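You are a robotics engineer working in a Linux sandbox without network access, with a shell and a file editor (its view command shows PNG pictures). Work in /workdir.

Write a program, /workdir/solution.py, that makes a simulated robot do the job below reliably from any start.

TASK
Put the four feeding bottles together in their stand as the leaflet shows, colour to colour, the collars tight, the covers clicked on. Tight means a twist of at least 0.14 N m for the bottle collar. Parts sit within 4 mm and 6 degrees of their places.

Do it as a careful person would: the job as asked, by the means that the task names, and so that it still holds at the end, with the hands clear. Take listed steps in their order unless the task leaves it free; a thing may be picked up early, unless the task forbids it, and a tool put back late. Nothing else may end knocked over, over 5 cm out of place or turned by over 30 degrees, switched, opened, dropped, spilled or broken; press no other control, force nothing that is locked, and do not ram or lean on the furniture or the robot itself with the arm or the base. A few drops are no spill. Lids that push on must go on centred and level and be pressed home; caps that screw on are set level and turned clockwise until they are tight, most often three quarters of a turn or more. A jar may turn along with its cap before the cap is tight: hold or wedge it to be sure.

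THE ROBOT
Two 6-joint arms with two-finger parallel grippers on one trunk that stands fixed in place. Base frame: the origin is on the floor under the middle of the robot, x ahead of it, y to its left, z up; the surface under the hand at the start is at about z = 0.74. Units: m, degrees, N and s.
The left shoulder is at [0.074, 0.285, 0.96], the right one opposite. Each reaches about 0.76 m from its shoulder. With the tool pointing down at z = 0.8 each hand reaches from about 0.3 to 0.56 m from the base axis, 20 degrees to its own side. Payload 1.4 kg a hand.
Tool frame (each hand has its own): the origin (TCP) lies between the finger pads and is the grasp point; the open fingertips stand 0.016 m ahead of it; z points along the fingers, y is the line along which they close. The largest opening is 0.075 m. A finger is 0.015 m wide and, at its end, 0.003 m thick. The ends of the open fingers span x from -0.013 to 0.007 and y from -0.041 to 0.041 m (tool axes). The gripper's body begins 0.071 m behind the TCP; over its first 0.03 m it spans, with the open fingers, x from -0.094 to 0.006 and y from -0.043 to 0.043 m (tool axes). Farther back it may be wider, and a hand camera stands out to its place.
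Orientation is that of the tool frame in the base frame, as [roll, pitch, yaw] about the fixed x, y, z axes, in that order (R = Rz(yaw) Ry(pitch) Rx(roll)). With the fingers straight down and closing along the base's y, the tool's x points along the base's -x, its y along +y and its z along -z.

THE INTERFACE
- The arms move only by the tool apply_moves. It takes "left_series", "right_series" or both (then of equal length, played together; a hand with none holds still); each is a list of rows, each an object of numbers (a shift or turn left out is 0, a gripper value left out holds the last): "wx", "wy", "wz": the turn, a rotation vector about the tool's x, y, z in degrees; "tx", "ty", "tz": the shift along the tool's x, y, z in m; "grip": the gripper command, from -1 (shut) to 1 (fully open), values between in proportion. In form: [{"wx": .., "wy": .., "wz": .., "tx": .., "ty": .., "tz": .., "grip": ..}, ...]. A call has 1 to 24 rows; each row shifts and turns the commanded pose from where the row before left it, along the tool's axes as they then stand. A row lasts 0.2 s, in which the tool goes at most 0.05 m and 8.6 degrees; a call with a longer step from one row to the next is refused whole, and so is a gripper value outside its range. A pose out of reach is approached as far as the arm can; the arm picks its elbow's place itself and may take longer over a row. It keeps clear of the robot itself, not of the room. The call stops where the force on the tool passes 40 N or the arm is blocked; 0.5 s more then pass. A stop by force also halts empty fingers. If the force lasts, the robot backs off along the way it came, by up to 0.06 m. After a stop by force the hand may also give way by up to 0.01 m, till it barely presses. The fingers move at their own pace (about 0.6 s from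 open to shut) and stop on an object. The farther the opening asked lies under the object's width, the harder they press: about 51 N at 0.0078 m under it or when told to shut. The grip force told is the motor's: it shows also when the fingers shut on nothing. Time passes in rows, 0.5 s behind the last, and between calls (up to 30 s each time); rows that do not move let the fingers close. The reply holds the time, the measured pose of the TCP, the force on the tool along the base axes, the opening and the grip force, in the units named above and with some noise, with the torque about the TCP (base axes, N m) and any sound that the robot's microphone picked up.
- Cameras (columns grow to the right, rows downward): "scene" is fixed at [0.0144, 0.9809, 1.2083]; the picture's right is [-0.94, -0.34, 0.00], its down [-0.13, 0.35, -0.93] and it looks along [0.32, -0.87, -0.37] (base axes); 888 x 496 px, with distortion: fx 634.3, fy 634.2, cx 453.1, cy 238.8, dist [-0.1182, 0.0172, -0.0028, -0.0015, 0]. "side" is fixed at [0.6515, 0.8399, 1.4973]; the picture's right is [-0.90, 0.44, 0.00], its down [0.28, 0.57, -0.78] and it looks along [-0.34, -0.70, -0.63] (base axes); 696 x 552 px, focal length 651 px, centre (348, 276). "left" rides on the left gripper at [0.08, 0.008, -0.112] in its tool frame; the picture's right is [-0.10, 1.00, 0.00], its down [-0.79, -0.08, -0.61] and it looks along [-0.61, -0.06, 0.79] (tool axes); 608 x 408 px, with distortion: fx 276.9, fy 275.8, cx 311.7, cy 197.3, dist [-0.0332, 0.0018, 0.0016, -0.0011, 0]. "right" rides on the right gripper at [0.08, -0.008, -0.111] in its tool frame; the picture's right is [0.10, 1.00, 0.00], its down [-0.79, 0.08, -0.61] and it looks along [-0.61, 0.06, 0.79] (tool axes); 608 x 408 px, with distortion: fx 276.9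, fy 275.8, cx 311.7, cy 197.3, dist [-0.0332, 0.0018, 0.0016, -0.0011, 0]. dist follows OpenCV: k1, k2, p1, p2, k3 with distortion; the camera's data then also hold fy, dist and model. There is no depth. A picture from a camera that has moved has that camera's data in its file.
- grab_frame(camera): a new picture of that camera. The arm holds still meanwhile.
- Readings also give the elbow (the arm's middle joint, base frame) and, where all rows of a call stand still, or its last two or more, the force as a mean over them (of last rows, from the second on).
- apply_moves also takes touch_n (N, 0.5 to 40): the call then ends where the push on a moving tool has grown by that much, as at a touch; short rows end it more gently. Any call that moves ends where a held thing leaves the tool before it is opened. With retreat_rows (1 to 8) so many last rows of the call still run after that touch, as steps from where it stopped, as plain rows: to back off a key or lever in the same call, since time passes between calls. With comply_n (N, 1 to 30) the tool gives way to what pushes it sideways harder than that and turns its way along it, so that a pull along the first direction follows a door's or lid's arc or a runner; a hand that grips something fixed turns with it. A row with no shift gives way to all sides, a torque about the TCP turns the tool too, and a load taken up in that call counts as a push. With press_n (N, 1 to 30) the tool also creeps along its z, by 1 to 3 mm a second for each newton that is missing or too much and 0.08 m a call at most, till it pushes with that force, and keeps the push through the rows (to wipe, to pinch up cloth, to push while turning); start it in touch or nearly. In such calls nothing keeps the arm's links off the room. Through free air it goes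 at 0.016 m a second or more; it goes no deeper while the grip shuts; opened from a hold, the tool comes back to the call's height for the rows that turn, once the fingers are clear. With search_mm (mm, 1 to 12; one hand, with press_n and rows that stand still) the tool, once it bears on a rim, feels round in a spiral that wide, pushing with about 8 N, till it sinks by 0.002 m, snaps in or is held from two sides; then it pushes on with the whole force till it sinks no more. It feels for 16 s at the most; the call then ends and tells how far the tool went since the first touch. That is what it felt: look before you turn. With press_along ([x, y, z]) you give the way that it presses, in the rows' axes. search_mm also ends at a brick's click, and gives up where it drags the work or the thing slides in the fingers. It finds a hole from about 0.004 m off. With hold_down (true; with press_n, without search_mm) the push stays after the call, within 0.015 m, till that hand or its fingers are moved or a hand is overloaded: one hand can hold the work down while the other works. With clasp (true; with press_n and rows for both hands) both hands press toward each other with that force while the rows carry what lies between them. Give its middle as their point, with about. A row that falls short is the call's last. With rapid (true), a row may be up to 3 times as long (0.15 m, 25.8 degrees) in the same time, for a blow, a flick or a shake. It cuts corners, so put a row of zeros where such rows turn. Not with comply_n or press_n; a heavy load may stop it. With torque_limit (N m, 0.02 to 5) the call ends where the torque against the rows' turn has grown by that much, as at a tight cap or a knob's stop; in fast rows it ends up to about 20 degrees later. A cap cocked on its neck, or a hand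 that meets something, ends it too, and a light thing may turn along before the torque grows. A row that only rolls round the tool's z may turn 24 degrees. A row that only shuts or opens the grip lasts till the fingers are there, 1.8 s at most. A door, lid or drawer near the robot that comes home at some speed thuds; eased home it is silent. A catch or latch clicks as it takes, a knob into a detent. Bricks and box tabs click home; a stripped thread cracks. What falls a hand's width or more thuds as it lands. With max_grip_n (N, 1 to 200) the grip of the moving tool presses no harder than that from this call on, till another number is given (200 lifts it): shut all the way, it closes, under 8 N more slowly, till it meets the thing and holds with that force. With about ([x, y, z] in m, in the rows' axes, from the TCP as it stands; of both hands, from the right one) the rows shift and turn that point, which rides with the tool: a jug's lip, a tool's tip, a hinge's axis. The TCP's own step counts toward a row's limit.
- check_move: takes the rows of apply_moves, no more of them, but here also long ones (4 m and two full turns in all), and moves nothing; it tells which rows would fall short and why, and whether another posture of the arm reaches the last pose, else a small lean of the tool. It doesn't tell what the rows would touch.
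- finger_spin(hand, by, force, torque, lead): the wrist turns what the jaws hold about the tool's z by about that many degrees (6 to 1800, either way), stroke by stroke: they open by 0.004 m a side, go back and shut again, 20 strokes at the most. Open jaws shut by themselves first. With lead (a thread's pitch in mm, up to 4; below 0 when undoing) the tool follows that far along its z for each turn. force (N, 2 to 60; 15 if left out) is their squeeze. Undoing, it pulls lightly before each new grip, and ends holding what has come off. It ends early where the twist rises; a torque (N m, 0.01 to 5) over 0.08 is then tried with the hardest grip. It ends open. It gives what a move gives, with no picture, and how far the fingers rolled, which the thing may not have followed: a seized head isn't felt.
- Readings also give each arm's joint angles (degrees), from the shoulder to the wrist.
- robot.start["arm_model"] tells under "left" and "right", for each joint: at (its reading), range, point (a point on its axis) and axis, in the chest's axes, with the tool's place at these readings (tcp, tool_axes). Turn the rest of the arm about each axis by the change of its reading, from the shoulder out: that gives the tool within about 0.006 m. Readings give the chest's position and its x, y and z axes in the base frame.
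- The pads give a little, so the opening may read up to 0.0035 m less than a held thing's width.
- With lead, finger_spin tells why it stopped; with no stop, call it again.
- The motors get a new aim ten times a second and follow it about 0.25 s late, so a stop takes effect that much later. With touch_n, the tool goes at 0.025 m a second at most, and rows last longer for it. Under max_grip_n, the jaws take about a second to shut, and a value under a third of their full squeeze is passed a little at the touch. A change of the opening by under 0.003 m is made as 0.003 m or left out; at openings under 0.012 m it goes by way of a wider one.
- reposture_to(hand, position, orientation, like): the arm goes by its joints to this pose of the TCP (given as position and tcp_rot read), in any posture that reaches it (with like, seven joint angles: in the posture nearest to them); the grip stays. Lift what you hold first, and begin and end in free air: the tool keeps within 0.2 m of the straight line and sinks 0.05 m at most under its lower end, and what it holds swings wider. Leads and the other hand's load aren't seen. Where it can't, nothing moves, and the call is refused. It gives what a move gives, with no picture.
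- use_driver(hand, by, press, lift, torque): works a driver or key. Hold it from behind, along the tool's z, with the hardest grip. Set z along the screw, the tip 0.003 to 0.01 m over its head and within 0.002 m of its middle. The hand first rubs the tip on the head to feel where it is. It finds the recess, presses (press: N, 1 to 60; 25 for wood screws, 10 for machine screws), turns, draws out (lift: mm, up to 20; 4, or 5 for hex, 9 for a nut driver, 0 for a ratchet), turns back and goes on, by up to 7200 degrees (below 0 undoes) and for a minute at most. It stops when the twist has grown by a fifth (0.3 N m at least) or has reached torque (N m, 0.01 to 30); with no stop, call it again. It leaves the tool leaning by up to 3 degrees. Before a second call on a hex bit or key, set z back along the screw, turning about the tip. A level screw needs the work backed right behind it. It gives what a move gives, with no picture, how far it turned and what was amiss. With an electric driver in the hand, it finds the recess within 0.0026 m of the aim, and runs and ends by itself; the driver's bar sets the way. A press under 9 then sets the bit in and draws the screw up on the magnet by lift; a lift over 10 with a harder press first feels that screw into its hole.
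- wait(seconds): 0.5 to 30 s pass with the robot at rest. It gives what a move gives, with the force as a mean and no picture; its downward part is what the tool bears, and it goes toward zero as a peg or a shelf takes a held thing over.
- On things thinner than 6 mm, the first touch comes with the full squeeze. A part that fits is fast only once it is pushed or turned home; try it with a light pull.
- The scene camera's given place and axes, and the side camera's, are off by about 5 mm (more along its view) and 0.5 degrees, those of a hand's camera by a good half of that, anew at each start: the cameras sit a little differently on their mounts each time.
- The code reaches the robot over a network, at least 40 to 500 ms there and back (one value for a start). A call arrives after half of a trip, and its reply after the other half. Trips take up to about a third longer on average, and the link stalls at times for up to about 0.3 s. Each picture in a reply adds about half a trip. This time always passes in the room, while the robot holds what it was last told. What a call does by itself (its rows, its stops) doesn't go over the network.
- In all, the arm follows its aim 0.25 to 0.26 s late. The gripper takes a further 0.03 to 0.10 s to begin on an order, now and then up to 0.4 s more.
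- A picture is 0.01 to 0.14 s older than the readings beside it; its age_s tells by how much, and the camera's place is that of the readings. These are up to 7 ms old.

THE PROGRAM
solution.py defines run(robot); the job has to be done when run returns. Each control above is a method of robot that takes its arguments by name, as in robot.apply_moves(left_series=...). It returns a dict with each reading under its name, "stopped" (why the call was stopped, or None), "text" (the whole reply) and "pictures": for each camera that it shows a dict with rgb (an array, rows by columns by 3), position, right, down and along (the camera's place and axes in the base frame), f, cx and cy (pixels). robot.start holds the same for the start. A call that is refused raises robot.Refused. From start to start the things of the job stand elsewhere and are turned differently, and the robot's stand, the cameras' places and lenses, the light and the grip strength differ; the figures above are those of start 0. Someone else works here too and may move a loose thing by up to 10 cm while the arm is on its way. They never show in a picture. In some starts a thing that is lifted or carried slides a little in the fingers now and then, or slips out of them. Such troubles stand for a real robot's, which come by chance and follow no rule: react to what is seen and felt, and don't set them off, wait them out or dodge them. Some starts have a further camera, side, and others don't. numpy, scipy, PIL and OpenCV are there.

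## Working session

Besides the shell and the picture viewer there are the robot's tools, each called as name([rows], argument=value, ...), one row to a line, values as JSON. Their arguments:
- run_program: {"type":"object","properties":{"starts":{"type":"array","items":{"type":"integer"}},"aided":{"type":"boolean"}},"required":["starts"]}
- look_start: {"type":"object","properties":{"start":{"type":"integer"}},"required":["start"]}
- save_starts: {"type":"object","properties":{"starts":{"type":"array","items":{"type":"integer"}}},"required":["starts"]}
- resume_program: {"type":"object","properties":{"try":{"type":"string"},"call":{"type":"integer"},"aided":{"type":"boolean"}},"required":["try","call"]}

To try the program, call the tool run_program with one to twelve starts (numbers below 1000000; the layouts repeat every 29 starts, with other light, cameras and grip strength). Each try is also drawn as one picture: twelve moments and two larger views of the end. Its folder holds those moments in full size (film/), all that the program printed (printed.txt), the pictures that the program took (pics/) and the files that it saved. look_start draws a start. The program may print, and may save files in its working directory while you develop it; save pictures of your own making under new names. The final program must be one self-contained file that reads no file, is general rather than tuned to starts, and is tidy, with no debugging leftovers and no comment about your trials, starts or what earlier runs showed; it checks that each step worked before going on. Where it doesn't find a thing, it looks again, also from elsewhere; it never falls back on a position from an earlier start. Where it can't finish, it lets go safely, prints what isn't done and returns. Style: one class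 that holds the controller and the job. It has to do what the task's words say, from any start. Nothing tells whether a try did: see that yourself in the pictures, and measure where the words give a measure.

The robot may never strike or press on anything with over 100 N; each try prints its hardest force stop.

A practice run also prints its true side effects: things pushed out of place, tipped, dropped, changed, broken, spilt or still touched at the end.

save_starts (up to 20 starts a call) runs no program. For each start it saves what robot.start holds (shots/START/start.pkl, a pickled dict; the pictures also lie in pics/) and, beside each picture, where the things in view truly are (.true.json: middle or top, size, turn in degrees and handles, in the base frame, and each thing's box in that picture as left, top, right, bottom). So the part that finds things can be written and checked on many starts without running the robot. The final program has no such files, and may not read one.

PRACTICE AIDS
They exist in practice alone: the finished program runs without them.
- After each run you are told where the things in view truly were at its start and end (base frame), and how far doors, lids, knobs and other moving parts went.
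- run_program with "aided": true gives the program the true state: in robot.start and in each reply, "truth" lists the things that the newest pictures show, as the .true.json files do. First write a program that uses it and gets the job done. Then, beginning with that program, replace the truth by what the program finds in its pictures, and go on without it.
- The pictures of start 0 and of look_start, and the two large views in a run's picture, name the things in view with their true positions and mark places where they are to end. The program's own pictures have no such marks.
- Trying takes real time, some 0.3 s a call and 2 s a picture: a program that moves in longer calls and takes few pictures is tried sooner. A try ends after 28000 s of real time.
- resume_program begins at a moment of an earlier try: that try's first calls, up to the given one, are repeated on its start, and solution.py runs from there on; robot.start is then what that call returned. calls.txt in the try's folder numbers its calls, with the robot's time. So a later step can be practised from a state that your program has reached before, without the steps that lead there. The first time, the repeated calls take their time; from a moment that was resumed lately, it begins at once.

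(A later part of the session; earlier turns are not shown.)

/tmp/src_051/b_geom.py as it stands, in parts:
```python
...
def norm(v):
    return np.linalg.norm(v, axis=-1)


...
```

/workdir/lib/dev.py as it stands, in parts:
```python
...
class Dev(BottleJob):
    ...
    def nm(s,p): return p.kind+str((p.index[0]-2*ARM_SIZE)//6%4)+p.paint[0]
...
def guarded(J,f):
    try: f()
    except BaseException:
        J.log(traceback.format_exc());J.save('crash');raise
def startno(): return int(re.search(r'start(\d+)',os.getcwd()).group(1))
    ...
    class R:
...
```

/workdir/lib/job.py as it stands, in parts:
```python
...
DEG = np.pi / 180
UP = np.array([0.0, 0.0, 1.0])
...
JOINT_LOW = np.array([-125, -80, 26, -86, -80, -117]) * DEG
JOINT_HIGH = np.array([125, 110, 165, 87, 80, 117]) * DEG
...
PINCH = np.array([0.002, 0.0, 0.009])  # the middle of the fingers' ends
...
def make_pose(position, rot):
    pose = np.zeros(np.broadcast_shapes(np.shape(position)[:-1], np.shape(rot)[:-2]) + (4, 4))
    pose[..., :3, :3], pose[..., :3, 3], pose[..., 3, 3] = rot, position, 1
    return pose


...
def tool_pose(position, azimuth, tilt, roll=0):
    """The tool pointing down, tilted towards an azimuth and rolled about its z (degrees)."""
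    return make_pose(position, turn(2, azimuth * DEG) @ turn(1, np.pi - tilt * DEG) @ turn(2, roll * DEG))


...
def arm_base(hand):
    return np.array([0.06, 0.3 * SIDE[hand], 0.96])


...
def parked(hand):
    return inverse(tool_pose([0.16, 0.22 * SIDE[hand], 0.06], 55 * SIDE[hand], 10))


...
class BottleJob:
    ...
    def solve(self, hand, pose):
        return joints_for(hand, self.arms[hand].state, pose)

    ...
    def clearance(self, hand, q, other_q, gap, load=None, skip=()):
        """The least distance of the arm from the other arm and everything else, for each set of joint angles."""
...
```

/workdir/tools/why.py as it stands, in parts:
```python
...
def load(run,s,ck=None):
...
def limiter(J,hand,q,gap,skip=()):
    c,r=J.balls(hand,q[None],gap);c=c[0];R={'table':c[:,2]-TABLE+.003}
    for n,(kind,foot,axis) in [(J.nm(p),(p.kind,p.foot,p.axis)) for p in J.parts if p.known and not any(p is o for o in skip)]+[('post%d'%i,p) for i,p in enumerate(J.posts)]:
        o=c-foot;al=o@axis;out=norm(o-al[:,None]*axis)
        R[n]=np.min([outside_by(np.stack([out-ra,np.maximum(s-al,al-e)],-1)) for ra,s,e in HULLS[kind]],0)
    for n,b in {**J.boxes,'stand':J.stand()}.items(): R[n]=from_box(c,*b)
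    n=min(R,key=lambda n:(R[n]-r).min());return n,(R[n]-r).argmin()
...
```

```bash
cd /workdir && cat > solution.py <<'E'
import sys;sys.path.insert(0,'/workdir/lib')
from dev import *
def run(robot):
    J=Dev(robot);J.cap={153:170,155:975}[startno()]
    try: guarded(J,J.run)
    except SystemError: pass
E
grep -l "collar for the .* ring: the teat" runs/*/printed.txt; ls -d runs/*_start{8,37,66,95,124,153} 2>/dev/null; cat src/d_see.py
```

```text
runs/024_start22/printed.txt
runs/047_start140/printed.txt
runs/051_start155/printed.txt
runs/004_start8
runs/006_start8
runs/023_start8
runs/028_start37
runs/029_start66
runs/034_start95
runs/039_start124
runs/040_start124
runs/051_start153


def finger_corners(gap, side):
    """Corners of the cuts through one finger, in the tool frame."""
    return np.array([[x, side * (gap / 2 + y), z] for z, *span, thick in FINGER for x in span for y in (0, thick)])


def resting_height(kind, axis):
    """How high a part's foot lies over the surface that it rests on."""
    return (PROFILES[kind] @ [norm(axis[:2]), -axis[2]]).max()


class BottleJob:
    """The controller and the job."""

    def __init__(self, robot):
        self.robot, self.reply = robot, robot.start
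        self.parts, self.posts, self.eyes = [], [], []
        self.surveyed, self.stand_lost, self.work_area, self.heard, self.knocks = False, False, None, "", 0
        self.boxes = {"robot": (make_pose([0, 0, 0.8], np.eye(3)), np.array([0.17, 0.44, 0.062]))}
        self.random = np.random.default_rng(0)
        self.state = np.zeros(2 * ARM_SIZE + 6 * 4 * len(PROFILES))
        self.cov = np.diag(np.r_[ARM_SPREAD, ARM_SPREAD, 0 * self.state[2 * ARM_SIZE:]] ** 2)
        self.arms = {}
        for k, hand in enumerate(SIDE):
            index = np.arange(k * ARM_SIZE, (k + 1) * ARM_SIZE)
            tool = shifted(read_pose(self.reply, hand), arm_base(hand))
            self.arms[hand] = Record(index=index, state=self.state[index[0]:index[-1] + 1], held=None,
                                     mount=np.linalg.inv(tool) @ camera_pose(self.reply["pictures"][hand]),
                                     aim=read_pose(self.reply, hand), q=self.joints(hand), lag=np.zeros(6),
                                     looked_from=self.joints(hand), rack_hue=0,
                                     table_hue=wood_hue(self.reply["pictures"][hand]))
        for kind in PROFILES:
            for colour in COLOURS:
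                at = 2 * ARM_SIZE + 6 * len(self.parts)
                self.parts.append(Record(
                    kind=kind, paint={"vent": "pale blue", "teat": "yellow"}.get(kind, colour),
                    index=np.arange(at, at + 6), foot=self.state[at:at + 3], axis=self.state[at + 3:at + 6],
                    known=False, lost=True, hand=None, ring=None, fitted=False, done=False, setbacks=0,
                    failed=[], sightings=0, match=0.0, share=0.0, filled=0.0))
        self.rings = self.parts[:4]

    # ------------------------------------------------------------ where things are

    def joints(self, hand):
        return inverse(read_pose(self.reply, hand))

    def tool(self, hand):
        return true_arm(hand, self.arms[hand].state, self.joints(hand))[1]

    def solve(self, hand, pose):
        return joints_for(hand, self.arms[hand].state, pose)

    def gap(self, hand):
        return self.reply[hand + "_finger_gap"]

    def where(self, part, tool=None):
        """A part's foot and axis in the base frame; those of a held part are kept in the tool frame."""
        if part.hand is None:
            return part.foot.copy(), part.axis.copy()
        tool = self.tool(part.hand) if tool is None else tool
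        return tool[:3, :3] @ part.foot + tool[:3, 3], tool[:3, :3] @ part.axis

    def in_stand(self, part):
        return part.fitted or self.surveyed and part.kind == "ring"

    def stack(self, ring):
        """The parts that sit in a ring, from the bottle up."""
        return [part for part in self.parts if part.ring is ring and part.fitted]

    def set_part(self, part, foot, axis, spread, lean):
        """Starts a part's estimate afresh, with these spreads of its position and of its axis."""
        part.foot[:], part.axis[:] = foot, unit(axis)
        self.cov[part.index], self.cov[:, part.index] = 0, 0
        self.doubt([part], spread, lean)

    def tie(self, part, base, height, spread, lean):
        """Starts a part's estimate afresh on the axis of another part, at a height above that one's foot."""
        link = np.eye(6) + height * np.eye(6, k=3)
        self.state[part.index] = link @ self.state[base.index]
        self.cov[part.index] = link @ self.cov[base.index]
        self.cov[:, part.index] = self.cov[:, base.index] @ link.T
        self.doubt([part], spread, lean, part.foot + HANDLING[part.kind].rim * part.axis)

    def doubt(self, parts, spread, lean, pivot=None):
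        """Allows for a common shift of these parts, and a turn about a pivot or the first one's foot."""
        moves, pivot = np.zeros((6, len(self.state))), parts[0].foot if pivot is None else pivot
        lean = np.reshape(lean, (-1, 1))
        for part in parts:
            moves[:3, part.index[:3]] = np.eye(3) * spread
            moves[3:, part.index[:3]] = np.cross(np.eye(3), part.foot - pivot) * lean
            moves[3:, part.index[3:]] = np.cross(np.eye(3), part.axis) * lean
        self.cov += moves.T @ moves

    # ------------------------------------------------------------ seeing

    def look(self, hand):
        """Takes a picture with a hand's camera and brings the estimates up to date with it."""
        view = self.open_view(hand, self.robot.grab_frame(camera=hand)["pictures"][hand])
        self.eyes.append(view.pose[:3, 3])
        self.track(view)
        self.discover(view)
        return view

    def open_view(self, hand, picture):
        arm = self.arms[hand]
        view = make_view(picture, arm.rack_hue, arm.table_hue)
        view.hand, view.q = hand, inverse(shifted(view.pose @ np.linalg.inv(arm.mount), -arm_base(hand)))
        keep = np.exp(-norm(view.q - arm.looked_from) / (30 * DEG))
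        drift, arm.looked_from = arm.index[DRIFT], view.q
        self.state[drift] *= keep
        self.cov[drift] *= keep
        self.cov[:, drift] *= keep
        self.cov[drift, drift] += (1.03 - keep ** 2) * ARM_SPREAD[DRIFT] ** 2
        self.aim(view)
        nudged = self.camera(hand, arm.state + 1e-5 * np.eye(ARM_SIZE), view.q)[1] @ np.linalg.inv(view.pose)
        view.twists = np.c_[nudged[:, :3, 3], rotation_vector(nudged[:, :3, :3])].T / 1e-5
        covered = np.zeros(view.rgb.shape[:2], np.uint8)
        body = np.array([[x, y, z] for x in (-0.094, 0.008) for y in (-0.07, 0.07) for z in (-0.09, -0.064)])
        for corners in [finger_corners(self.gap(hand), side) for side in (1, -1)] + [body]:
            pixels = project(view, carry(view.tool, corners)).astype(np.int32)
            cv2.fillConvexPoly(covered, cv2.convexHull(pixels), 1)
        margin = int(7 + 3000 * np.sqrt(np.diag(self.cov)[arm.index[MOUNT_SHIFT]].max()))
        view.covered = cv2.dilate(covered, np.ones((margin, margin))) > 0
        return view

    def camera(self, hand, state, q):
        tool = true_arm(hand, state, q)[1]
        return tool, tool @ self.arms[hand].mount @ make_pose(state[..., MOUNT_SHIFT],
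                                                              rotation(state[..., MOUNT_TURN]))

    def aim(self, view):
        view.tool, view.pose = self.camera(view.hand, self.arms[view.hand].state, view.q)

    def seen_at(self, view, part):
        return self.where(part, view.tool if part.hand == view.hand else None)

    def middle(self, view, part):
        foot, axis = self.seen_at(view, part)
        return foot + axis * PROFILES[part.kind][-1, 1] / 2

    def visible_outline(self, view, part):
        """The share of a part's outline that nothing hides, and that shows against another paint."""
        line = outline(view, part.kind, *self.seen_at(view, part))
        whole, eye = len(line.mark), view.pose[:3, 3]
        if part.hand and part.kind in SQUASH:
            across, middle = view.tool[:3, 1], self.middle(view, part)
            line.points -= SQUASH[part.kind] * np.outer((line.points - middle) @ across, across)
            line.pixels = project(view, line.points)
        line = subset(line, in_sight(view, line.pixels))
        for other in self.parts:
            if other.index is part.index or other.lost or not len(line.mark):
                continue
            towards = self.middle(view, other) - eye
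            size = norm(PROFILES[other.kind] - [0, PROFILES[other.kind][-1, 1] / 2]).max()
            if norm(np.cross(unit(line.points - eye), towards)).min() > size + 0.004:
                continue
            within, beyond = (ray_hits(other.kind, *self.seen_at(view, other), eye,
                                       rays(view, line.pixels + shift * line.across)) for shift in (-2, 2.5))
            alike = other.paint == part.paint and other.kind != "bottle"
            hidden = (within < line.distance - 0.002) | (beyond < line.distance - 0.012)
            line = subset(line, ~hidden & ~(alike & np.isfinite(beyond) & (line.mark == RIM)))
        return line, len(line.mark) / max(whole, 1)

    def sensitivity(self, view, part, points, slopes):
        """How picture measures with these slopes at points of a part change with the state."""
        rows = np.zeros((len(points), len(self.state)))
        arm, (foot, axis) = self.arms[view.hand], self.seen_at(view, part)
        rows[:, arm.index] = -np.c_[slopes, np.cross(points, slopes)] @ view.twists
        frame = np.eye(3)
        if part.hand:
            rows[:, arm.index[:MOUNT_SHIFT.start]] = 0
            frame = view.tool[:3, :3]
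        rows[:, part.index] = np.c_[slopes @ frame, np.cross(np.cross(points - foot, slopes), axis) @ frame]
        return rows

    def centre_on(self, view, parts):
        """Shifts the estimates till the parts' outlines lie on their paint, as a start for the edge fit."""
        cov = self.cov.copy()

        def forecast(part):
            point = self.middle(view, part)
            rows = self.sensitivity(view, part, np.array([point, point]), pixel_slopes(view, point))
            return project(view, point), rows, rows @ cov @ rows.T + 1.2 ** 2 * np.eye(2)

        for _ in range(3):
            matches = []
            for part in parts:
                pixel, _, spread = forecast(part)
                window = int(min(50, 3.5 * np.sqrt(np.linalg.eigvalsh(spread)[1])))
                if window > 5 and (window < 20 or part.kind not in ("vent", "teat")):
                    line = self.visible_outline(view, part)[0]
                    shift, score = best_shift(view.paint[part.paint], line, window)
                    if score > 0.45 and line.painted.sum() > 14:
                        matches.append((score, part, pixel + shift))
            for _, part, found in sorted(matches, key=lambda match: -match[0]):
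                pixel, rows, spread = forecast(part)
                if (found - pixel) @ np.linalg.solve(spread, found - pixel) < 20:
                    gain = cov @ rows.T @ np.linalg.inv(spread)
                    self.state += gain @ (found - pixel)
                    cov -= gain @ rows @ cov
                    self.aim(view)
            if not matches:
                break

    def fit_edges(self, view, parts, prior, cov, reaches):
        """An iterated Kalman update from the parts' edges. Returns the new covariance."""
        posterior = cov
        for reach in reaches:
            size = len(prior)
            normal = np.zeros((size + 1, size + 1))
            for part in parts:
                line, part.share = self.visible_outline(view, part)
                part.shown, part.match, part.support = line.painted.sum(), 0.0, 0
                if part.shown < 8:
                    continue
                # A cover's sides mirror what is round them, so its paint ends less sharply.
                blur = max(1, 0.001 * (part.kind == "cover") * view.focal[0] / line.distance.mean())
                sheen = part.kind == "collar" and not part.fitted and line.distance.mean() < 0.22
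                offset, weight = find_edges(view, line, part.paint, round(reach * blur), sheen or bool(part.hand))
                offset /= blur
                close = (weight > 0) & (np.abs(offset) < max(reach - 1, 1.2))
                part.match = close[line.painted].mean()
                part.support = close.sum() - 2 * (~close & line.painted).sum()
                if part.match < 0.45:
                    continue
                weight *= np.where(line.painted, 1, 0.4) / (1 + (offset / (0.4 * reach)) ** 2)
                weight *= min(1, 25 / weight.sum()) / 0.45 ** 2
                rows = self.sensitivity(view, part, line.points, line.slopes) / blur
                rows = np.c_[rows, offset + rows @ (self.state - prior)]
                swell = 0.25 ** 2 + (0.00015 * view.focal[0] / line.distance.mean()) ** 2
                common = weight @ rows  # a swelling of the whole outline tells nothing
                normal += (rows.T * weight) @ rows - np.outer(common, common) / (weight.sum() + 1 / swell)
            posterior = np.linalg.solve(np.eye(size) + cov @ normal[:size, :size], cov)
            self.state[:] = prior + posterior @ normal[:size, size]
            for part in self.parts:
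                part.axis[:] = unit(part.axis)
            self.aim(view)
        return (posterior + posterior.T) / 2

    def paint_within(self, view, part):
        """The share of a part's picture that has its paint."""
        centre = project(view, self.middle(view, part))
        pixels = centre + (self.visible_outline(view, part)[0].pixels - centre) * np.reshape([0.1, 0.4, 0.7], (3, 1, 1))
        return sample(view.paint[part.paint], pixels).mean()

    def track(self, view):
        parts = []
        for part in self.parts:
            part.match, part.shown, part.share, part.filled = 0.0, 0, 0.0, 0.0
            if part.known and part.hand in (None, view.hand):
                local = (self.middle(view, part) - view.pose[:3, 3]) @ view.pose[:3, :3]
                if norm(local) < 0.62 and local[2] > 0.5 * norm(local):
                    parts.append(part)
        prior = self.state.copy()
        self.centre_on(view, parts)
        self.cov = self.fit_edges(view, parts, prior, self.cov, (4, 3, 2, 2))
        for part in parts:
            if part.kind == "cover" and part.shown >= 8:  # its glossy outline may mirror other colours
                part.filled = self.paint_within(view, part)
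            if part.match > 0.6 and part.share > 0.3:
                part.lost, part.sightings = False, part.sightings + 1
            elif part.match < 0.3 and part.share > 0.6 and part.shown > 25:
                part.lost |= not (part.hand or self.in_stand(part))
            if not (part.hand or part.fitted) and any(
                    other is not part and other.kind == part.kind and not other.lost and not other.hand
                    and norm(self.middle(view, other) - self.middle(view, part)) < 0.008 for other in parts):
                part.known, part.lost = False, True  # one thing has been taken for two
        matches = [part.match for part in parts if self.in_stand(part) and part.share > 0.4 and part.shown > 25]
        if len(matches) > 1:
            self.stand_lost = np.median(matches) < (0.6 if self.stand_lost else 0.25)

    def unexplained_blobs(self, view, paint):
        """Patches of a paint over the table that belong to no known part."""
        mask = ((view.paint[paint] > 0.5) & ~view.covered).astype(np.uint8)
        for part in self.parts:
            if not part.lost and (part.paint == paint or part.kind == "bottle"):
                pixels = outline(view, part.kind, *self.seen_at(view, part)).pixels
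                if len(pixels) > 2 and part.kind == "vent":
                    for pixel in pixels:
                        cv2.circle(mask, tuple(pixel.astype(int)), 3, 0, -1)
                    foot, axis = self.seen_at(view, part)
                    for radius, height in PROFILES["vent"][1:5]:
                        point = foot + height * axis
                        size = int(radius * view.focal[0] / norm(point - view.pose[:3, 3]))
                        cv2.circle(mask, tuple(project(view, point).astype(int)), size, 0, -1)
                elif len(pixels) > 2 and part.paint == paint:
                    hull = cv2.convexHull(pixels.astype(np.int32))
                    cv2.fillConvexPoly(mask, hull, 0)
                    cv2.polylines(mask, [hull], True, 0, 5)
        _, _, stats, centres = cv2.connectedComponentsWithStats(mask)
        for (*_, width, height, area), centre in sorted(zip(stats[1:], centres[1:]),
                                                        key=lambda blob: norm(blob[1] - view.centre)):
            point = at_height(view, centre, TABLE + 0.02)
            distance = norm(point - view.pose[:3, 3])
            above = np.array([at_height(view, centre, TABLE + height) for height in (0.09, 0.14, 0.19)])
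            printed = "leaflet" in self.boxes and from_box(above, *self.boxes["leaflet"]).min() < 0
            if (area * (distance / view.focal[0]) ** 2 > 0.018 ** 2 and area > 40 and distance < 0.58
                    and 0.1 < point[0] < 0.95 and abs(point[1]) < 0.76 and not printed):
                yield centre, max(width, height), mask

    def discover(self, view):
        """Searches a view for the parts whose place is not known."""
        for paint in dict.fromkeys(part.paint for part in self.parts):
            for _ in range(3):
                missing = [part for part in self.parts if part.paint == paint and part.lost]
                if not missing or not any(self.identify(view, missing, *blob)
                                          for blob in self.unexplained_blobs(view, paint)):
                    break

    def best_fit(self, view, guesses, spreads):
        """Fits the likeliest of some guesses at a part to the picture's edges. Returns the best, if any fits."""
        saved, tried, best = self.state.copy(), [], None
        for guess in sorted(guesses, key=lambda guess: -guess.score):
            if guess.score < 0.3 or len(tried) >= 4 + len(guesses) // 60 and abs(guess.axis[2]) < 0.999:
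                continue
            if any(other.kind == guess.kind and norm(other.foot - guess.foot) < 0.008
                   and angle_between(other.axis, guess.axis) < 20 * DEG for other in tried):
                continue
            tried.append(guess)
            probe = Record(**{**vars(guess.part), "kind": guess.kind})
            probe.foot[:], probe.axis[:] = guess.foot, guess.axis
            cov = np.zeros_like(self.cov)
            cov[probe.index, probe.index] = np.square(spreads(guess.axis))
            self.fit_edges(view, [probe], self.state.copy(), cov, (4, 3, 2, 2))
            if probe.match > 0.5 and probe.support > (best.support if best else -np.inf):
                best = Record(**{**vars(probe), "foot": probe.foot.copy(), "axis": probe.axis.copy()})
            self.state[:] = saved
        return best

    def identify(self, view, missing, centre, size, mask):
        """Tries the shapes of their paint on a blob, and takes the best one if it is one of these parts."""
        image = view.paint[missing[0].paint] * cv2.dilate(mask, np.ones((3, 3)))

        def guesses(kind, axes, lift=0.0):
            """The shape with each of these axes, moved over the table to where it best covers the blob."""
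            for axis in axes:
                offset = axis * PAINTED_MIDDLE[kind]
                height = TABLE + lift + (kind != "ring") * resting_height(kind, axis) + offset[2]
                middle = at_height(view, centre, height)
                for window in (min(40, size // 2 + 2), 10):
                    shift, score = best_shift(image, outline(view, kind, middle - offset, axis), window)
                    middle = at_height(view, project(view, middle) + shift, height)
                    if score < 0.25 or norm(shift) < 4:
                        break
                yield Record(part=missing[0], kind=kind, foot=middle - offset, axis=axis, score=score)

        def resting(axis):
            return np.r_[0.01, 0.01, np.array([0.003, 0.15, 0.15, 0.05]) * (abs(axis[2]) < 0.9)]

        def propped(_):
            return np.r_[np.full(3, 0.015), np.full(3, 0.15)]

        wanted = dict.fromkeys(part.kind for part in missing if self.surveyed and part.kind != "ring")
        kinds = dict.fromkeys(part.kind for part in self.parts if part.paint == missing[0].paint)
        spreads = resting
        best = self.best_fit(view, [guess for kind in kinds for guess in guesses(
            kind, axes_at(RESTING_TILTS[kind][:None if kind in wanted else 1]))], spreads)
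        if wanted and not (best and best.match > 0.85):  # it may lean on something or lie on it
            aloft = at_height(view, centre, TABLE + 0.14)
            lifts = [0.0, 0.025] + [0.125] * any(norm((ring.foot - aloft)[:2]) < 0.04 for ring in self.rings)
            other = self.best_fit(view, [guess for kind in wanted for lift in lifts
                                         for guess in guesses(kind, axes_at(range(0, 181, 15)), lift)], propped)
            if other and (not best or other.support > best.support + 0.3 * best.shown):
                best, spreads = other, propped
        choices = [part for part in missing if best and part.kind == best.kind]
        if not choices or best.match < 0.72 or best.share < 0.6 or best.support < 12:
            return False
        part = min(choices, key=lambda choice: norm(choice.foot - best.foot))
        part.known, part.lost, part.sightings = True, False, -2 if spreads is propped else -self.surveyed
        self.set_part(part, best.foot, best.axis, [0.05, 0.05, spreads(best.axis)[2] + 0.0001],
                      spreads(best.axis)[:2:-1])
        self.cov = self.fit_edges(view, [part], self.state.copy(), self.cov, (2, 2))
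        return True

    def find_in_fingers(self, view, part, swing):
        """Searches a view for a held part that may have slid, or swung by so many degrees, and takes a better fit."""
        guesses, down = [], unit(-view.tool[2, :3] * [1, 0, 1])
        for rot in turn(1, np.arange(-swing, swing + 1, 8) * DEG):
            for slide in np.arange(-0.006, 0.025, 0.003):
                guess = Record(part=part, kind=part.kind, index=part.index, hand=part.hand, paint=part.paint,
                               foot=PINCH + rot @ (part.foot - PINCH) + slide * down, axis=rot @ part.axis)
                guess.score = best_shift(view.paint[part.paint], self.visible_outline(view, guess)[0], 2)[1]
                guesses.append(guess)
        lean = 0.07 if swing else 0.015
        best = self.best_fit(view, guesses, lambda _: [0.002, 0.001, 0.002, lean, 0.01, lean])
        if best and best.match > max(part.match + 0.15, 0.5 + swing / 150) and best.share > 0.6 * part.share:
            self.set_part(part, best.foot, best.axis, [0.0015, 0.001, 0.0015], [0.01, lean / 2, 0.01])
            self.cov = self.fit_edges(view, [part], self.state.copy(), self.cov, (2, 2))
```

run_program(starts=[153,155], aided=true)

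```text
start 153: the program ran to its end; ended at 214 s after 135 calls; force stops 0; side effects: none; picture: runs/052_start153/film.png
truly, at the start (base frame, m): bottle stand middle [0.516, 0.044, 0.758], turned -91.0 degrees; feeding bottle middle [0.502, 0.504, 0.802], turned 113.0 degrees; vent tube middle [0.411, 0.199, 0.755], turned -26.0 degrees; latex teat middle [0.435, -0.3, 0.76], turned 120.0 degrees; feeding bottle middle [0.415, 0.421, 0.802], turned 43.0 degrees; vent tube middle [0.619, 0.158, 0.751], turned 91.0 degrees; latex teat middle [0.72, -0.053, 0.76], turned -128.0 degrees; feeding bottle middle [0.655, 0.35, 0.802], turned 130.0 degrees; vent tube middle [0.329, 0.146, 0.755], turned -65.0 degrees; latex teat middle [0.412, -0.096, 0.76], turned 46.0 degrees; feeding bottle middle [0.478, 0.309, 0.802], turned -86.0 degrees; vent tube middle [0.628, 0.251, 0.751], turned 20.0 degrees; latex teat middle [0.369, -0.013, 0.76], turned 101.0 degrees; bottle collar middle [0.685, -0.165, 0.75], turned 60.0 degrees; teat cover middle [0.545, -0.387, 0.765], turned -67.0 degrees; bottle collar middle [0.678, 0.034, 0.75], turned -41.0 degrees
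truly, at the end (base frame, m): bottle stand middle [0.516, 0.044, 0.758], turned -91.0 degrees; feeding bottle middle [0.522, 0.179, 0.81], turned 73.0 degrees; vent tube middle [0.411, 0.199, 0.755], turned -26.0 degrees; latex teat middle [0.435, -0.3, 0.76], turned 120.0 degrees; feeding bottle middle [0.415, 0.421, 0.802], turned 43.0 degrees; vent tube middle [0.619, 0.455, 0.751], turned 179.0 degrees; latex teat middle [0.72, -0.053, 0.76], turned -128.0 degrees; feeding bottle middle [0.655, 0.35, 0.802], turned 130.0 degrees; vent tube middle [0.329, 0.146, 0.755], turned -65.0 degrees; latex teat middle [0.412, -0.096, 0.76], turned 46.0 degrees; feeding bottle middle [0.478, 0.309, 0.802], turned -86.0 degrees; vent tube middle [0.628, 0.251, 0.751], turned 20.0 degrees; latex teat middle [0.369, -0.013, 0.76], turned 101.0 degrees; bottle collar middle [0.685, -0.165, 0.75], turned 60.0 degrees; teat cover middle [0.545, -0.387, 0.765], turned -67.0 degrees; bottle collar middle [0.684, 0.456, 0.75], turned 0.0 degrees

start 155: the program ran to its end; ended at 1054 s after 673 calls; force stops 0; side effects: none; picture: runs/052_start155/film.png
truly, at the start (base frame, m): bottle stand middle [0.41, 0.166, 0.758], turned -88.0 degrees; feeding bottle middle [0.354, 0.567, 0.802], turned -111.0 degrees; vent tube middle [0.264, 0.24, 0.755], turned 31.0 degrees; latex teat middle [0.321, -0.302, 0.76], turned 159.0 degrees; feeding bottle middle [0.546, 0.342, 0.802], turned -67.0 degrees; vent tube middle [0.333, 0.11, 0.755], turned -88.0 degrees; latex teat middle [0.315, -0.095, 0.76], turned -25.0 degrees; feeding bottle middle [0.435, 0.423, 0.802], turned -52.0 degrees; vent tube middle [0.342, -0.015, 0.751], turned -103.0 degrees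; latex teat middle [0.231, 0.142, 0.76], turned 78.0 degrees; feeding bottle middle [0.482, 0.542, 0.802], turned 66.0 degrees; vent tube middle [0.205, -0.069, 0.751], turned 18.0 degrees; latex teat middle [0.544, -0.306, 0.76], turned 147.0 degrees; bottle collar middle [0.265, -0.193, 0.75], turned 40.0 degrees; teat cover middle [0.567, -0.051, 0.765], turned 160.0 degrees; bottle collar middle [0.515, 0.096, 0.75], turned 90.0 degrees
truly, at the end (base frame, m): bottle stand middle [0.41, 0.166, 0.758], turned -88.0 degrees; feeding bottle middle [0.41, 0.302, 0.81], turned -151.0 degrees; vent tube middle [0.409, 0.302, 0.831], turned -89.0 degrees; latex teat middle [0.416, 0.119, 0.894], turned 89.0 degrees; feeding bottle middle [0.412, 0.21, 0.81], turned -78.0 degrees; vent tube middle [0.412, 0.211, 0.831], turned 147.0 degrees; latex teat middle [0.413, 0.211, 0.894], turned 65.0 degrees; feeding bottle middle [0.416, 0.12, 0.81], turned 92.0 degrees; vent tube middle [0.418, 0.032, 0.831], turned -1.0 degrees; latex teat middle [0.41, 0.302, 0.894], turned 155.0 degrees; feeding bottle middle [0.419, 0.032, 0.81], turned -120.0 degrees; vent tube middle [0.416, 0.119, 0.831], turned 38.0 degrees; latex teat middle [0.418, 0.032, 0.894], turned 69.0 degrees; bottle collar middle [0.41, 0.302, 0.87], turned -150.0 degrees; teat cover middle [0.567, -0.051, 0.765], turned 160.0 degrees; bottle collar middle [0.515, 0.096, 0.75], turned 90.0 degrees
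```

```bash
cd /workdir && cp /tmp/solution_051.py solution.py; awk '/PLAN.*collar/{f=1} f{print; n++} n>22{exit}' runs/052_start153/log.txt | cut -c1-190; echo; grep -E "STEP col|VERIFY|TROUBLE" runs/052_start155/log.txt | tail -14 | cut -c1-150; cat runs/047_start140/printed.txt runs/024_start22/printed.txt | cut -c1-120; for r in 028_start37 029_start66 034_start95 039_start124 040_start124; do echo $r; grep -A14 -m1 "PLAN.*collar1b" runs/$r/log.txt | grep -E "PLAN|HOLD|TROUBLE|max_grip_n=25" | cut -c1-170; done
```

```text
 PLAN 33.6 collar1b left h10 z [ 0.59 -0.49 -0.64] lean 50 (array([0.69, 0.46, 0.74]), array([0., 0., 1.])) cpu 1.7
  #84 138.5 left_series=1 max_grip_n=200 [0.624, 0.4902, 0.811] [-164.1, 39.0, -81.2] F[0.5, 0.0, -0.1] T[-0.03, 0.04, 0.0] g57.9/0
  #85 143.4 left_series=21 [0.666, 0.0506, 0.819] [-178.4, 48.0, 141.7] F[-10.6, 2.5, 0.1] T[0.01, -0.07, 0.04] g57.9/0
  look 30 #86 left teay89 colp92 colb100 covp26 covy84 covg52
  #87 145.1 left_series=4 [0.6709, 0.0448, 0.7828] [-178.1, 47.6, 142.1] F[3.9, -0.4, 0.2] T[-0.01, 0.07, -0.07] g57.9/0
  #88 145.9 left_series=1 [0.6693, 0.0438, 0.7781] [-178.1, 47.8, 142.0] F[3.3, -0.1, 0.4] T[0.03, 0.04, -0.04] g57.9/0
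  look 31 #89 left teay82 colp67 colb76 covy92 covg59
  #90 147.2 left_series=2 [0.6719, 0.0411, 0.7563] [-177.7, 47.2, 142.3] F[-11.6, 3.9, 2.4] T[0.01, -0.07, 0.0] g57.9/0
  #91 148.0 left_series=1 [0.6746, 0.0374, 0.7567] [-178.2, 48.0, 141.8] F[-4.2, 2.0, 0.5] T[0.01, 0.02, -0.01] g57.9/0
  #92 148.8 left_series=1 [0.6738, 0.0383, 0.7551] [-178.0, 47.7, 142.4] F[-0.7, -0.1, 0.2] T[0.02, 0.05, -0.04] g57.9/0
  #93 150.2 left_series=1 max_grip_n=25 [0.6739, 0.0378, 0.7534] [-177.9, 47.7, 142.4] F[-8.2, 3.8, 2.2] T[-0.01, -0.07, 0.02] g46.1/26
  #94 151.4 left_series=3 [0.6741, 0.0388, 0.7824] [-177.6, 47.4, 142.7] F[2.9, -1.6, -0.9] T[0.03, 0.02, -0.02] g46.1/25
  look 32 #95 left teay92 colp76 colb88 covy88 covg69
 HOLD collar1b [ 8.   -0.24 23.63] [-76.76   0.37 -64.09] m0.88 s0.83 g46.1 TILT 0/1 SLID [-1.84 -0.2   2.83] 0
  #96 156.9 left_series=21 [0.6703, 0.4488, 0.7824] [179.6, 47.4, -168.9] F[-1.0, -0.8, -0.1] T[-0.03, 0.06, 0.02] g46.1/26
  look 33 #97 left boty48 venp75 colb87
 HOLD collar1b [ 7.58 -0.11 24.26] [-76.41   0.24 -64.51] m0.88 s0.83 g46.1 TILT 0/1
  #98 158.1 left_series=2 [0.6741, 0.45, 0.7687] [179.6, 47.3, -169.3] F[-1.3, -0.4, 0.7] T[-0.02, 0.04, 0.05] g46.1/26
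  look 34 #99 left boty44 venp66 colb87
 HOLD collar1b [ 7.36 -0.1  24.58] [-76.29   0.2  -64.65] m0.87 s0.83 g46.1 TILT 0/1
  #100 159.2 left_series=1 [0.6727, 0.4507, 0.7667] [179.6, 47.5, -169.3] F[1.5, 0.9, -0.4] T[-0.01, 0.05, 0.0] g46.1/25
  #101 160.0 left_series=1 [0.6689, 0.4505, 0.7629] [179.4, 46.6, -169.4] F[-6.2, -1.7, 1.0] T[0.08, -0.04, 0.02] g46.1/26
  #102 160.7 left_series=1 [0.6705, 0.4525, 0.7593] [179.4, 46.6, -169.4] F[-5.9, -1.8, 1.1] T[-0.03, 0.01, 0.01] g46.1/25

 VERIFY teat2y [-1.11 -0.91  0.39] [-0.42  0.94 99.99] m0.76 s1.00 f0.00 TILT 0/1 ERR
 VERIFY teat3y [-1.32 -0.27  0.89] [ 0.64  1.   99.99] m0.95 s1.00 f0.00 TILT 0/1 ERR
STEP collar3g ring green setbacks 0 t 615 cpu 149 [ 451.92 -237.85  739.85] [0. 0. 1.]
 VERIFY collar3g [-0.23 -0.19  0.56] [ -0.17   0.08 100.  ] m0.95 s0.74 f0.00 
 VERIFY teat3y [-0.76  0.02  0.18] [  0.65   0.33 100.  ] m0.98 s0.55 f0.00 TILT 0/0 ERR
 VERIFY collar3g [-0.02  0.07 -4.07] [  0.27  -0.31 100.  ] m0.97 s0.73 f0.00 
STEP collar0p ring pink setbacks 0 t 763 cpu 159 [ 263.88 -193.06  739.81] [0. 0. 1.]
 VERIFY collar0p [-0.84 -0.01  0.79] [ -0.77   0.61 100.  ] m0.97 s0.81 f0.00 TILT 0/1 ERR
 VERIFY teat2y [-1.54 -0.11 -0.78] [  0.89   0.18 100.  ] m0.91 s0.54 f0.00 TILT 0/1 ERR
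 VERIFY collar0p [-0.44 -0.16 -3.9 ] [-2.36 -0.78 99.97] m0.88 s0.63 f0.00 TILT 0/1 ERR
STEP collar2y ring yellow setbacks 0 t 901 cpu 167 [ 578.42 -158.58  739.95] [0. 0. 1.]
 VERIFY collar2y [-0.21 -0.98  1.05] [  0.03   0.36 100.  ] m0.94 s0.77 f0.00 
 VERIFY teat0y [ 0.69 -1.56 -1.01] [-0.16  1.1  99.99] m0.67 s0.38 f0.00 TILT 0/1 ERR
 VERIFY collar2y [-0.2  -0.15 -3.84] [ -0.28   0.46 100.  ] m0.95 s0.73 f0.00 
The collar for the pink ring: it is not where it was.
The collar for the blue ring: the teat does not sit in its place.
All four bottles are put together.
The vent for the green ring: it does not show in the fingers.
The vent for the blue ring: it is nowhere to be seen.
The teat for the yellow ring: it does not show in the fingers.
The right hand is not free yet: it does not show in the fingers.
The collar for the pink ring: it does not come tight.
The collar for the green ring: it does not come tight.
The collar for the pink ring: no hand can turn it.
The collar for the green ring: it does not come tight.
The collar for the pink ring: it does not come tight.
The collar for the green ring: no hand can turn it.
The collar for the pink ring: it does not come tight.
The collar for the green ring: no hand can turn it.
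The collar for the pink ring: it does not come tight.
The collar for the green ring: no hand can turn it.
The collar for the pink ring: the fingers have missed it.
The collar for the green ring: no hand can turn it.
The collar for the pink ring: the teat does not sit in its place.
The teat for the pink ring: it does not show in the fingers.
The left hand is not free yet: it does not show in the fingers.
The collar for the green ring: it does not come tight.
The left hand is not free yet: it does not show in the fingers.
The collar for the green ring: it does not come tight.
The left hand is not free yet: it does not show in the fingers.
The collar for the green ring: it does not come tight.
The left hand is not free yet: it does not show in the fingers.
Not done: a pale blue vent, a yellow teat, a yellow teat, a yellow teat, a pink collar, a blue collar, a yellow collar, 
028_start37
 PLAN 31.6 collar1b left h10 z [ 0.59 -0.49 -0.64] lean 50 (array([0.66, 0.13, 0.74]), array([0., 0., 1.])) cpu 1.7
  #100 201.6 left_series=1 max_grip_n=25 [0.6746, 0.0373, 0.7584] [-177.6, 47.9, 142.8] F[7.0, -1.6, -1.1] T[0.02, 0.06, -0.07] g46.8/27
029_start66
 PLAN 34.0 collar1b left h10 z [ 0.59 -0.49 -0.64] lean 50 (array([0.72, 0.25, 0.74]), array([0., 0., 1.])) cpu 1.4
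TROUBLE bottle0p RuntimeError('it is not where it was') ['bring', 'make_way', 'pick']
 PLAN 1.4 bottle0p left h83 z [ 0.32  0.12 -0.94] lean 20 None cpu 0.5
034_start95
 PLAN 33.6 collar1b left h10 z [ 0.59 -0.49 -0.64] lean 50 (array([0.72, 0.25, 0.74]), array([0., 0., 1.])) cpu 1.8
  #89 145.0 left_series=1 max_grip_n=25 [0.6737, 0.0422, 0.7505] [-177.8, 47.4, 142.5] F[1.2, 0.0, -1.3] T[-0.03, -0.03, -0.01] g0.0/32
TROUBLE bottle0p RuntimeError('the fingers have missed it') ['bring', 'make_way', 'pick']
039_start124
040_start124
 PLAN 33.6 collar1b left h10 z [ 0.59 -0.49 -0.64] lean 50 (array([0.72, 0.25, 0.74]), array([0., 0., 1.])) cpu 1.6grep: runs/039_start124/log.txt: No such file or directory
```

```bash
cd /workdir && python3 - <<'E'
import glob,re,numpy as np
rows=[]
for f in sorted(glob.glob('runs/0[3-5]*/log.txt')):
    step='';prev=''
    for l in open(f):
        if l.startswith('STEP'): step=l.split()[1];ring=l.split()[3]
        if l.startswith(' VERIFY teat') and step.startswith('collar'):
            v=re.findall(r'-?\d+\.?\d*',l.split(None,2)[2]);v=list(map(float,v[:9]))
            rows.append((ring,np.linalg.norm(v[:3]),np.degrees(np.arcsin(np.hypot(v[3],v[4])/100)),v[6],v[7],f,l))
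for c in('pink','blue','yellow','green'):
    a=np.array([r[1:5] for r in rows if r[0]==c]);print(c,len(a),'shift',np.percentile(a[:,0],[50,90,100]).round(1),'ang',np.percentile(a[:,1],[50,90,100]).round(1),'match',np.percentile(a[:,2],[0,10,50]),'share',np.percentile(a[:,3],[0,10,50]))
for r in sorted(rows,key=lambda r:-r[2])[:6]: print(r[0],r[5],r[6].strip())
E
grep -n wait runs/047_start140/calls.txt
```

```text
pink 24 shift [1.1 1.7 1.8] ang [0.4 0.8 1.2] match [0.53  0.712 0.855] share [0.24  0.503 0.53 ]
blue 22 shift [1.2 1.6 2.2] ang [0.4 0.7 0.8] match [0.67  0.784 0.92 ] share [0.49 0.53 0.54]
yellow 22 shift [1.3 2.  2.2] ang [0.4 0.7 1.1] match [0.67  0.791 0.895] share [0.17  0.237 0.37 ]
green 23 shift [1.  1.5 1.7] ang [0.4 0.7 0.7] match [0.78 0.85 0.96] share [0.42  0.472 0.53 ]
pink runs/045_start114/log.txt VERIFY teat3y [ 0.47 -0.31 -0.27] [-1.56 -1.46 99.98] m0.84 s0.52 f0.00 TILT 0/1 ERR
pink runs/043_start114/log.txt VERIFY teat2y [ 0.78  0.72 -0.3 ] [-1.5  -1.48 99.98] m0.83 s0.51 f0.00 TILT 0/1 ERR
yellow runs/040_start94/log.txt VERIFY teat2y [-0.13 -1.86 -0.79] [-0.53  1.93 99.98] m0.84 s0.20 f0.00 TILT 0/1 ERR
pink runs/040_start89/log.txt VERIFY teat1y [ 0.4   0.97 -0.49] [-0.3  -1.56 99.99] m0.70 s0.53 f0.00 TILT 0/1 ERR
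blue runs/040_start89/log.txt VERIFY teat0y [ 1.22  0.47 -0.64] [-0.47 -1.35 99.99] m1.00 s0.55 f0.00 TILT 0/1 ERR
yellow runs/040_start93/log.txt VERIFY teat1y [ 1.27 -0.67 -0.89] [-0.14  1.36 99.99] m0.80 s0.45 f0.00 TILT 0/1 ERR
412:412 715.7 s wait
413:413 717.0 s wait
660:660 1139.8 s wait
661:661 1141.1 s wait
```

```bash
cd /workdir && ls runs/052_start153/ck_* | tr '\n' ' '; cat > /tmp/w.py <<'E'
import sys;sys.path.insert(0,'/workdir/lib');sys.path.insert(0,'/workdir/tools')
from why import *
import job
J=load('052',153,sys.argv[1])
p=[q for q in J.parts if J.nm(q)=='collar1b'][0];print(p.foot*1e3)
h='left';base=arm_base(h);az=np.arctan2(*(p.foot-base)[1::-1])/DEG;print('az',az)
for H in (10,6):
  for short in (0,3,7):
    best=[]
    for tilt in np.arange(40,75,2.5):
        A=np.arange(az-40,az+40,2.5);R=tool_pose(np.zeros(3),A,tilt)
        P=make_pose(p.foot+H/1e3*UP-R[:,:3,:3]@(PINCH+[0,0,short/1e3]),R[:,:3,:3])
        q=J.solve(h,P);m=np.minimum(q-JOINT_LOW,JOINT_HIGH-q);ok=m.min(1)>0*DEG
        if ok.any():
            room=J.clearance(h,q[ok],parked('right'),.058);i=room.argmax()
            best.append('%.1f:a%.0f room %.1f %s elb %.0f'%(tilt,A[ok][i],room[i]*1e3,'%s/%d'%limiter(J,h,q[ok][i],.058),q[ok][i,2]/DEG))
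    print(H,short,*best[:5],sep='\n   ')
E
python3 /tmp/w.py $(ls runs/052_start153/ | sed -n 's/ck_\([0-9]*\).pkl/\1/p' | sort -n | sed -n 2p); grep -A26 -m1 "PLAN.*collar1b" runs/034_start95/log.txt | cut -c1-150 | head -14
```

```text
runs/052_start153/ck_109.pkl runs/052_start153/ck_50.pkl runs/052_start153/ck_83.pkl runs/052_start153/ck_crash.pkl [687.73  38.25 739.77]
az -22.635267216217485
10
   0
   47.5:a-20 room -24.7 ring1b/17 elb 27
   50.0:a-40 room -3.3 stand/17 elb 30
   52.5:a-48 room -6.3 stand/17 elb 30
   55.0:a-53 room -5.4 table/17 elb 30
   57.5:a-58 room -12.0 table/17 elb 26
10
   3
   47.5:a-33 room -13.6 ring1b/17 elb 27
   50.0:a-43 room -1.4 stand/17 elb 29
   52.5:a-50 room -2.8 stand/17 elb 28
   55.0:a-55 room -3.7 table/17 elb 27
   57.5:a-58 room -10.4 table/17 elb 30
10
   7
   47.5:a-38 room -0.6 ring1b/17 elb 27
   50.0:a-45 room 1.3 stand/17 elb 30
   52.5:a-50 room -2.1 stand/17 elb 32
   55.0:a-55 room -1.4 table/17 elb 31
   57.5:a-58 room -8.2 table/17 elb 33
6
   0
   47.5:a-20 room -28.7 ring1b/17 elb 27
   50.0:a-40 room -7.3 stand/17 elb 29
   52.5:a-48 room -9.2 stand/17 elb 29
   55.0:a-53 room -9.4 table/17 elb 30
   57.5:a-55 room -16.0 table/17 elb 33
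6
   3
   47.5:a-33 room -13.6 ring1b/17 elb 27
   50.0:a-43 room -5.4 stand/17 elb 29
   52.5:a-50 room -5.5 stand/17 elb 27
   55.0:a-55 room -7.7 table/17 elb 26
   57.5:a-58 room -14.4 table/17 elb 29
6
   7
   47.5:a-38 room -0.8 ring1b/17 elb 27
   50.0:a-45 room -2.7 stand/17 elb 30
   52.5:a-50 room -5.3 stand/17 elb 32
   55.0:a-55 room -5.4 table/17 elb 31
   57.5:a-58 room -12.2 table/17 elb 33
 PLAN 33.6 collar1b left h10 z [ 0.59 -0.49 -0.64] lean 50 (array([0.72, 0.25, 0.74]), array([0., 0., 1.])) cpu 1.8
  #81 132.3 left_series=1 max_grip_n=200 [0.625, 0.4867, 0.8106] [-151.4, 35.7, -75.3] F[2.3, 1.0, -0.5] T[0.02, 0.0, 0.01] g57.8/0
  #82 137.1 left_series=21 [0.6609, 0.0457, 0.8175] [-177.8, 47.4, 142.2] F[-1.3, 0.8, 0.1] T[0.01, -0.01, 0.02] g57.8/0
  look 30 #83 left teay84 colp96 colb100 covp62 covy85 covg64
  #84 138.8 left_series=4 [0.6677, 0.0445, 0.7833] [-178.0, 47.7, 142.1] F[-5.3, 1.2, 0.8] T[0.0, 0.0, -0.01] g57.8/0
  #85 139.5 left_series=1 [0.6712, 0.0438, 0.7798] [-178.1, 47.9, 142.1] F[-8.9, 4.0, 0.8] T[-0.01, -0.02, 0.05] g57.8/0
  look 31 #86 left teay85 colp69 colb78 covy87 covg69
  #87 140.9 left_series=2 [0.6757, 0.0413, 0.757] [-178.1, 47.9, 142.5] F[-11.5, 2.5, 2.4] T[-0.02, -0.05, -0.01] g57.8/0
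  #88 141.7 left_series=1 [0.6747, 0.0415, 0.7549] [-178.0, 47.7, 142.6] F[0.1, 0.2, -0.3] T[0.02, 0.01, 0.04] g57.8/0
  #89 145.0 left_series=1 max_grip_n=25 [0.6737, 0.0422, 0.7505] [-177.8, 47.4, 142.5] F[1.2, 0.0, -1.3] T[-0.03, -0.03, -0.01] g0.0/32
TROUBLE bottle0p RuntimeError('the fingers have missed it') ['bring', 'make_way', 'pick']
  #90 146.1 wait seconds=0.5 [0.6736, 0.0422, 0.7504] [-177.8, 47.4, 142.5] F[1.5, 0.1, -0.5] T[0.01, -0.02, -0.02] g0.0/32 [0.2181, -0.5205, 1.0251] 
  #91 147.0 left_series=1 max_grip_n=200 [0.6736, 0.0422, 0.7504] [-177.8, 47.4, 142.5] F[0.2, 0.0, -1.3] T[0.0, 0.01, -0.01] g14.0/0
  #92 148.2 left_series=3 [0.6759, 0.0417, 0.8008] [-178.2, 47.6, 141.8] F[3.7, -0.9, -0.5] T[-0.03, 0.04, 0.0] g14.0/0
```

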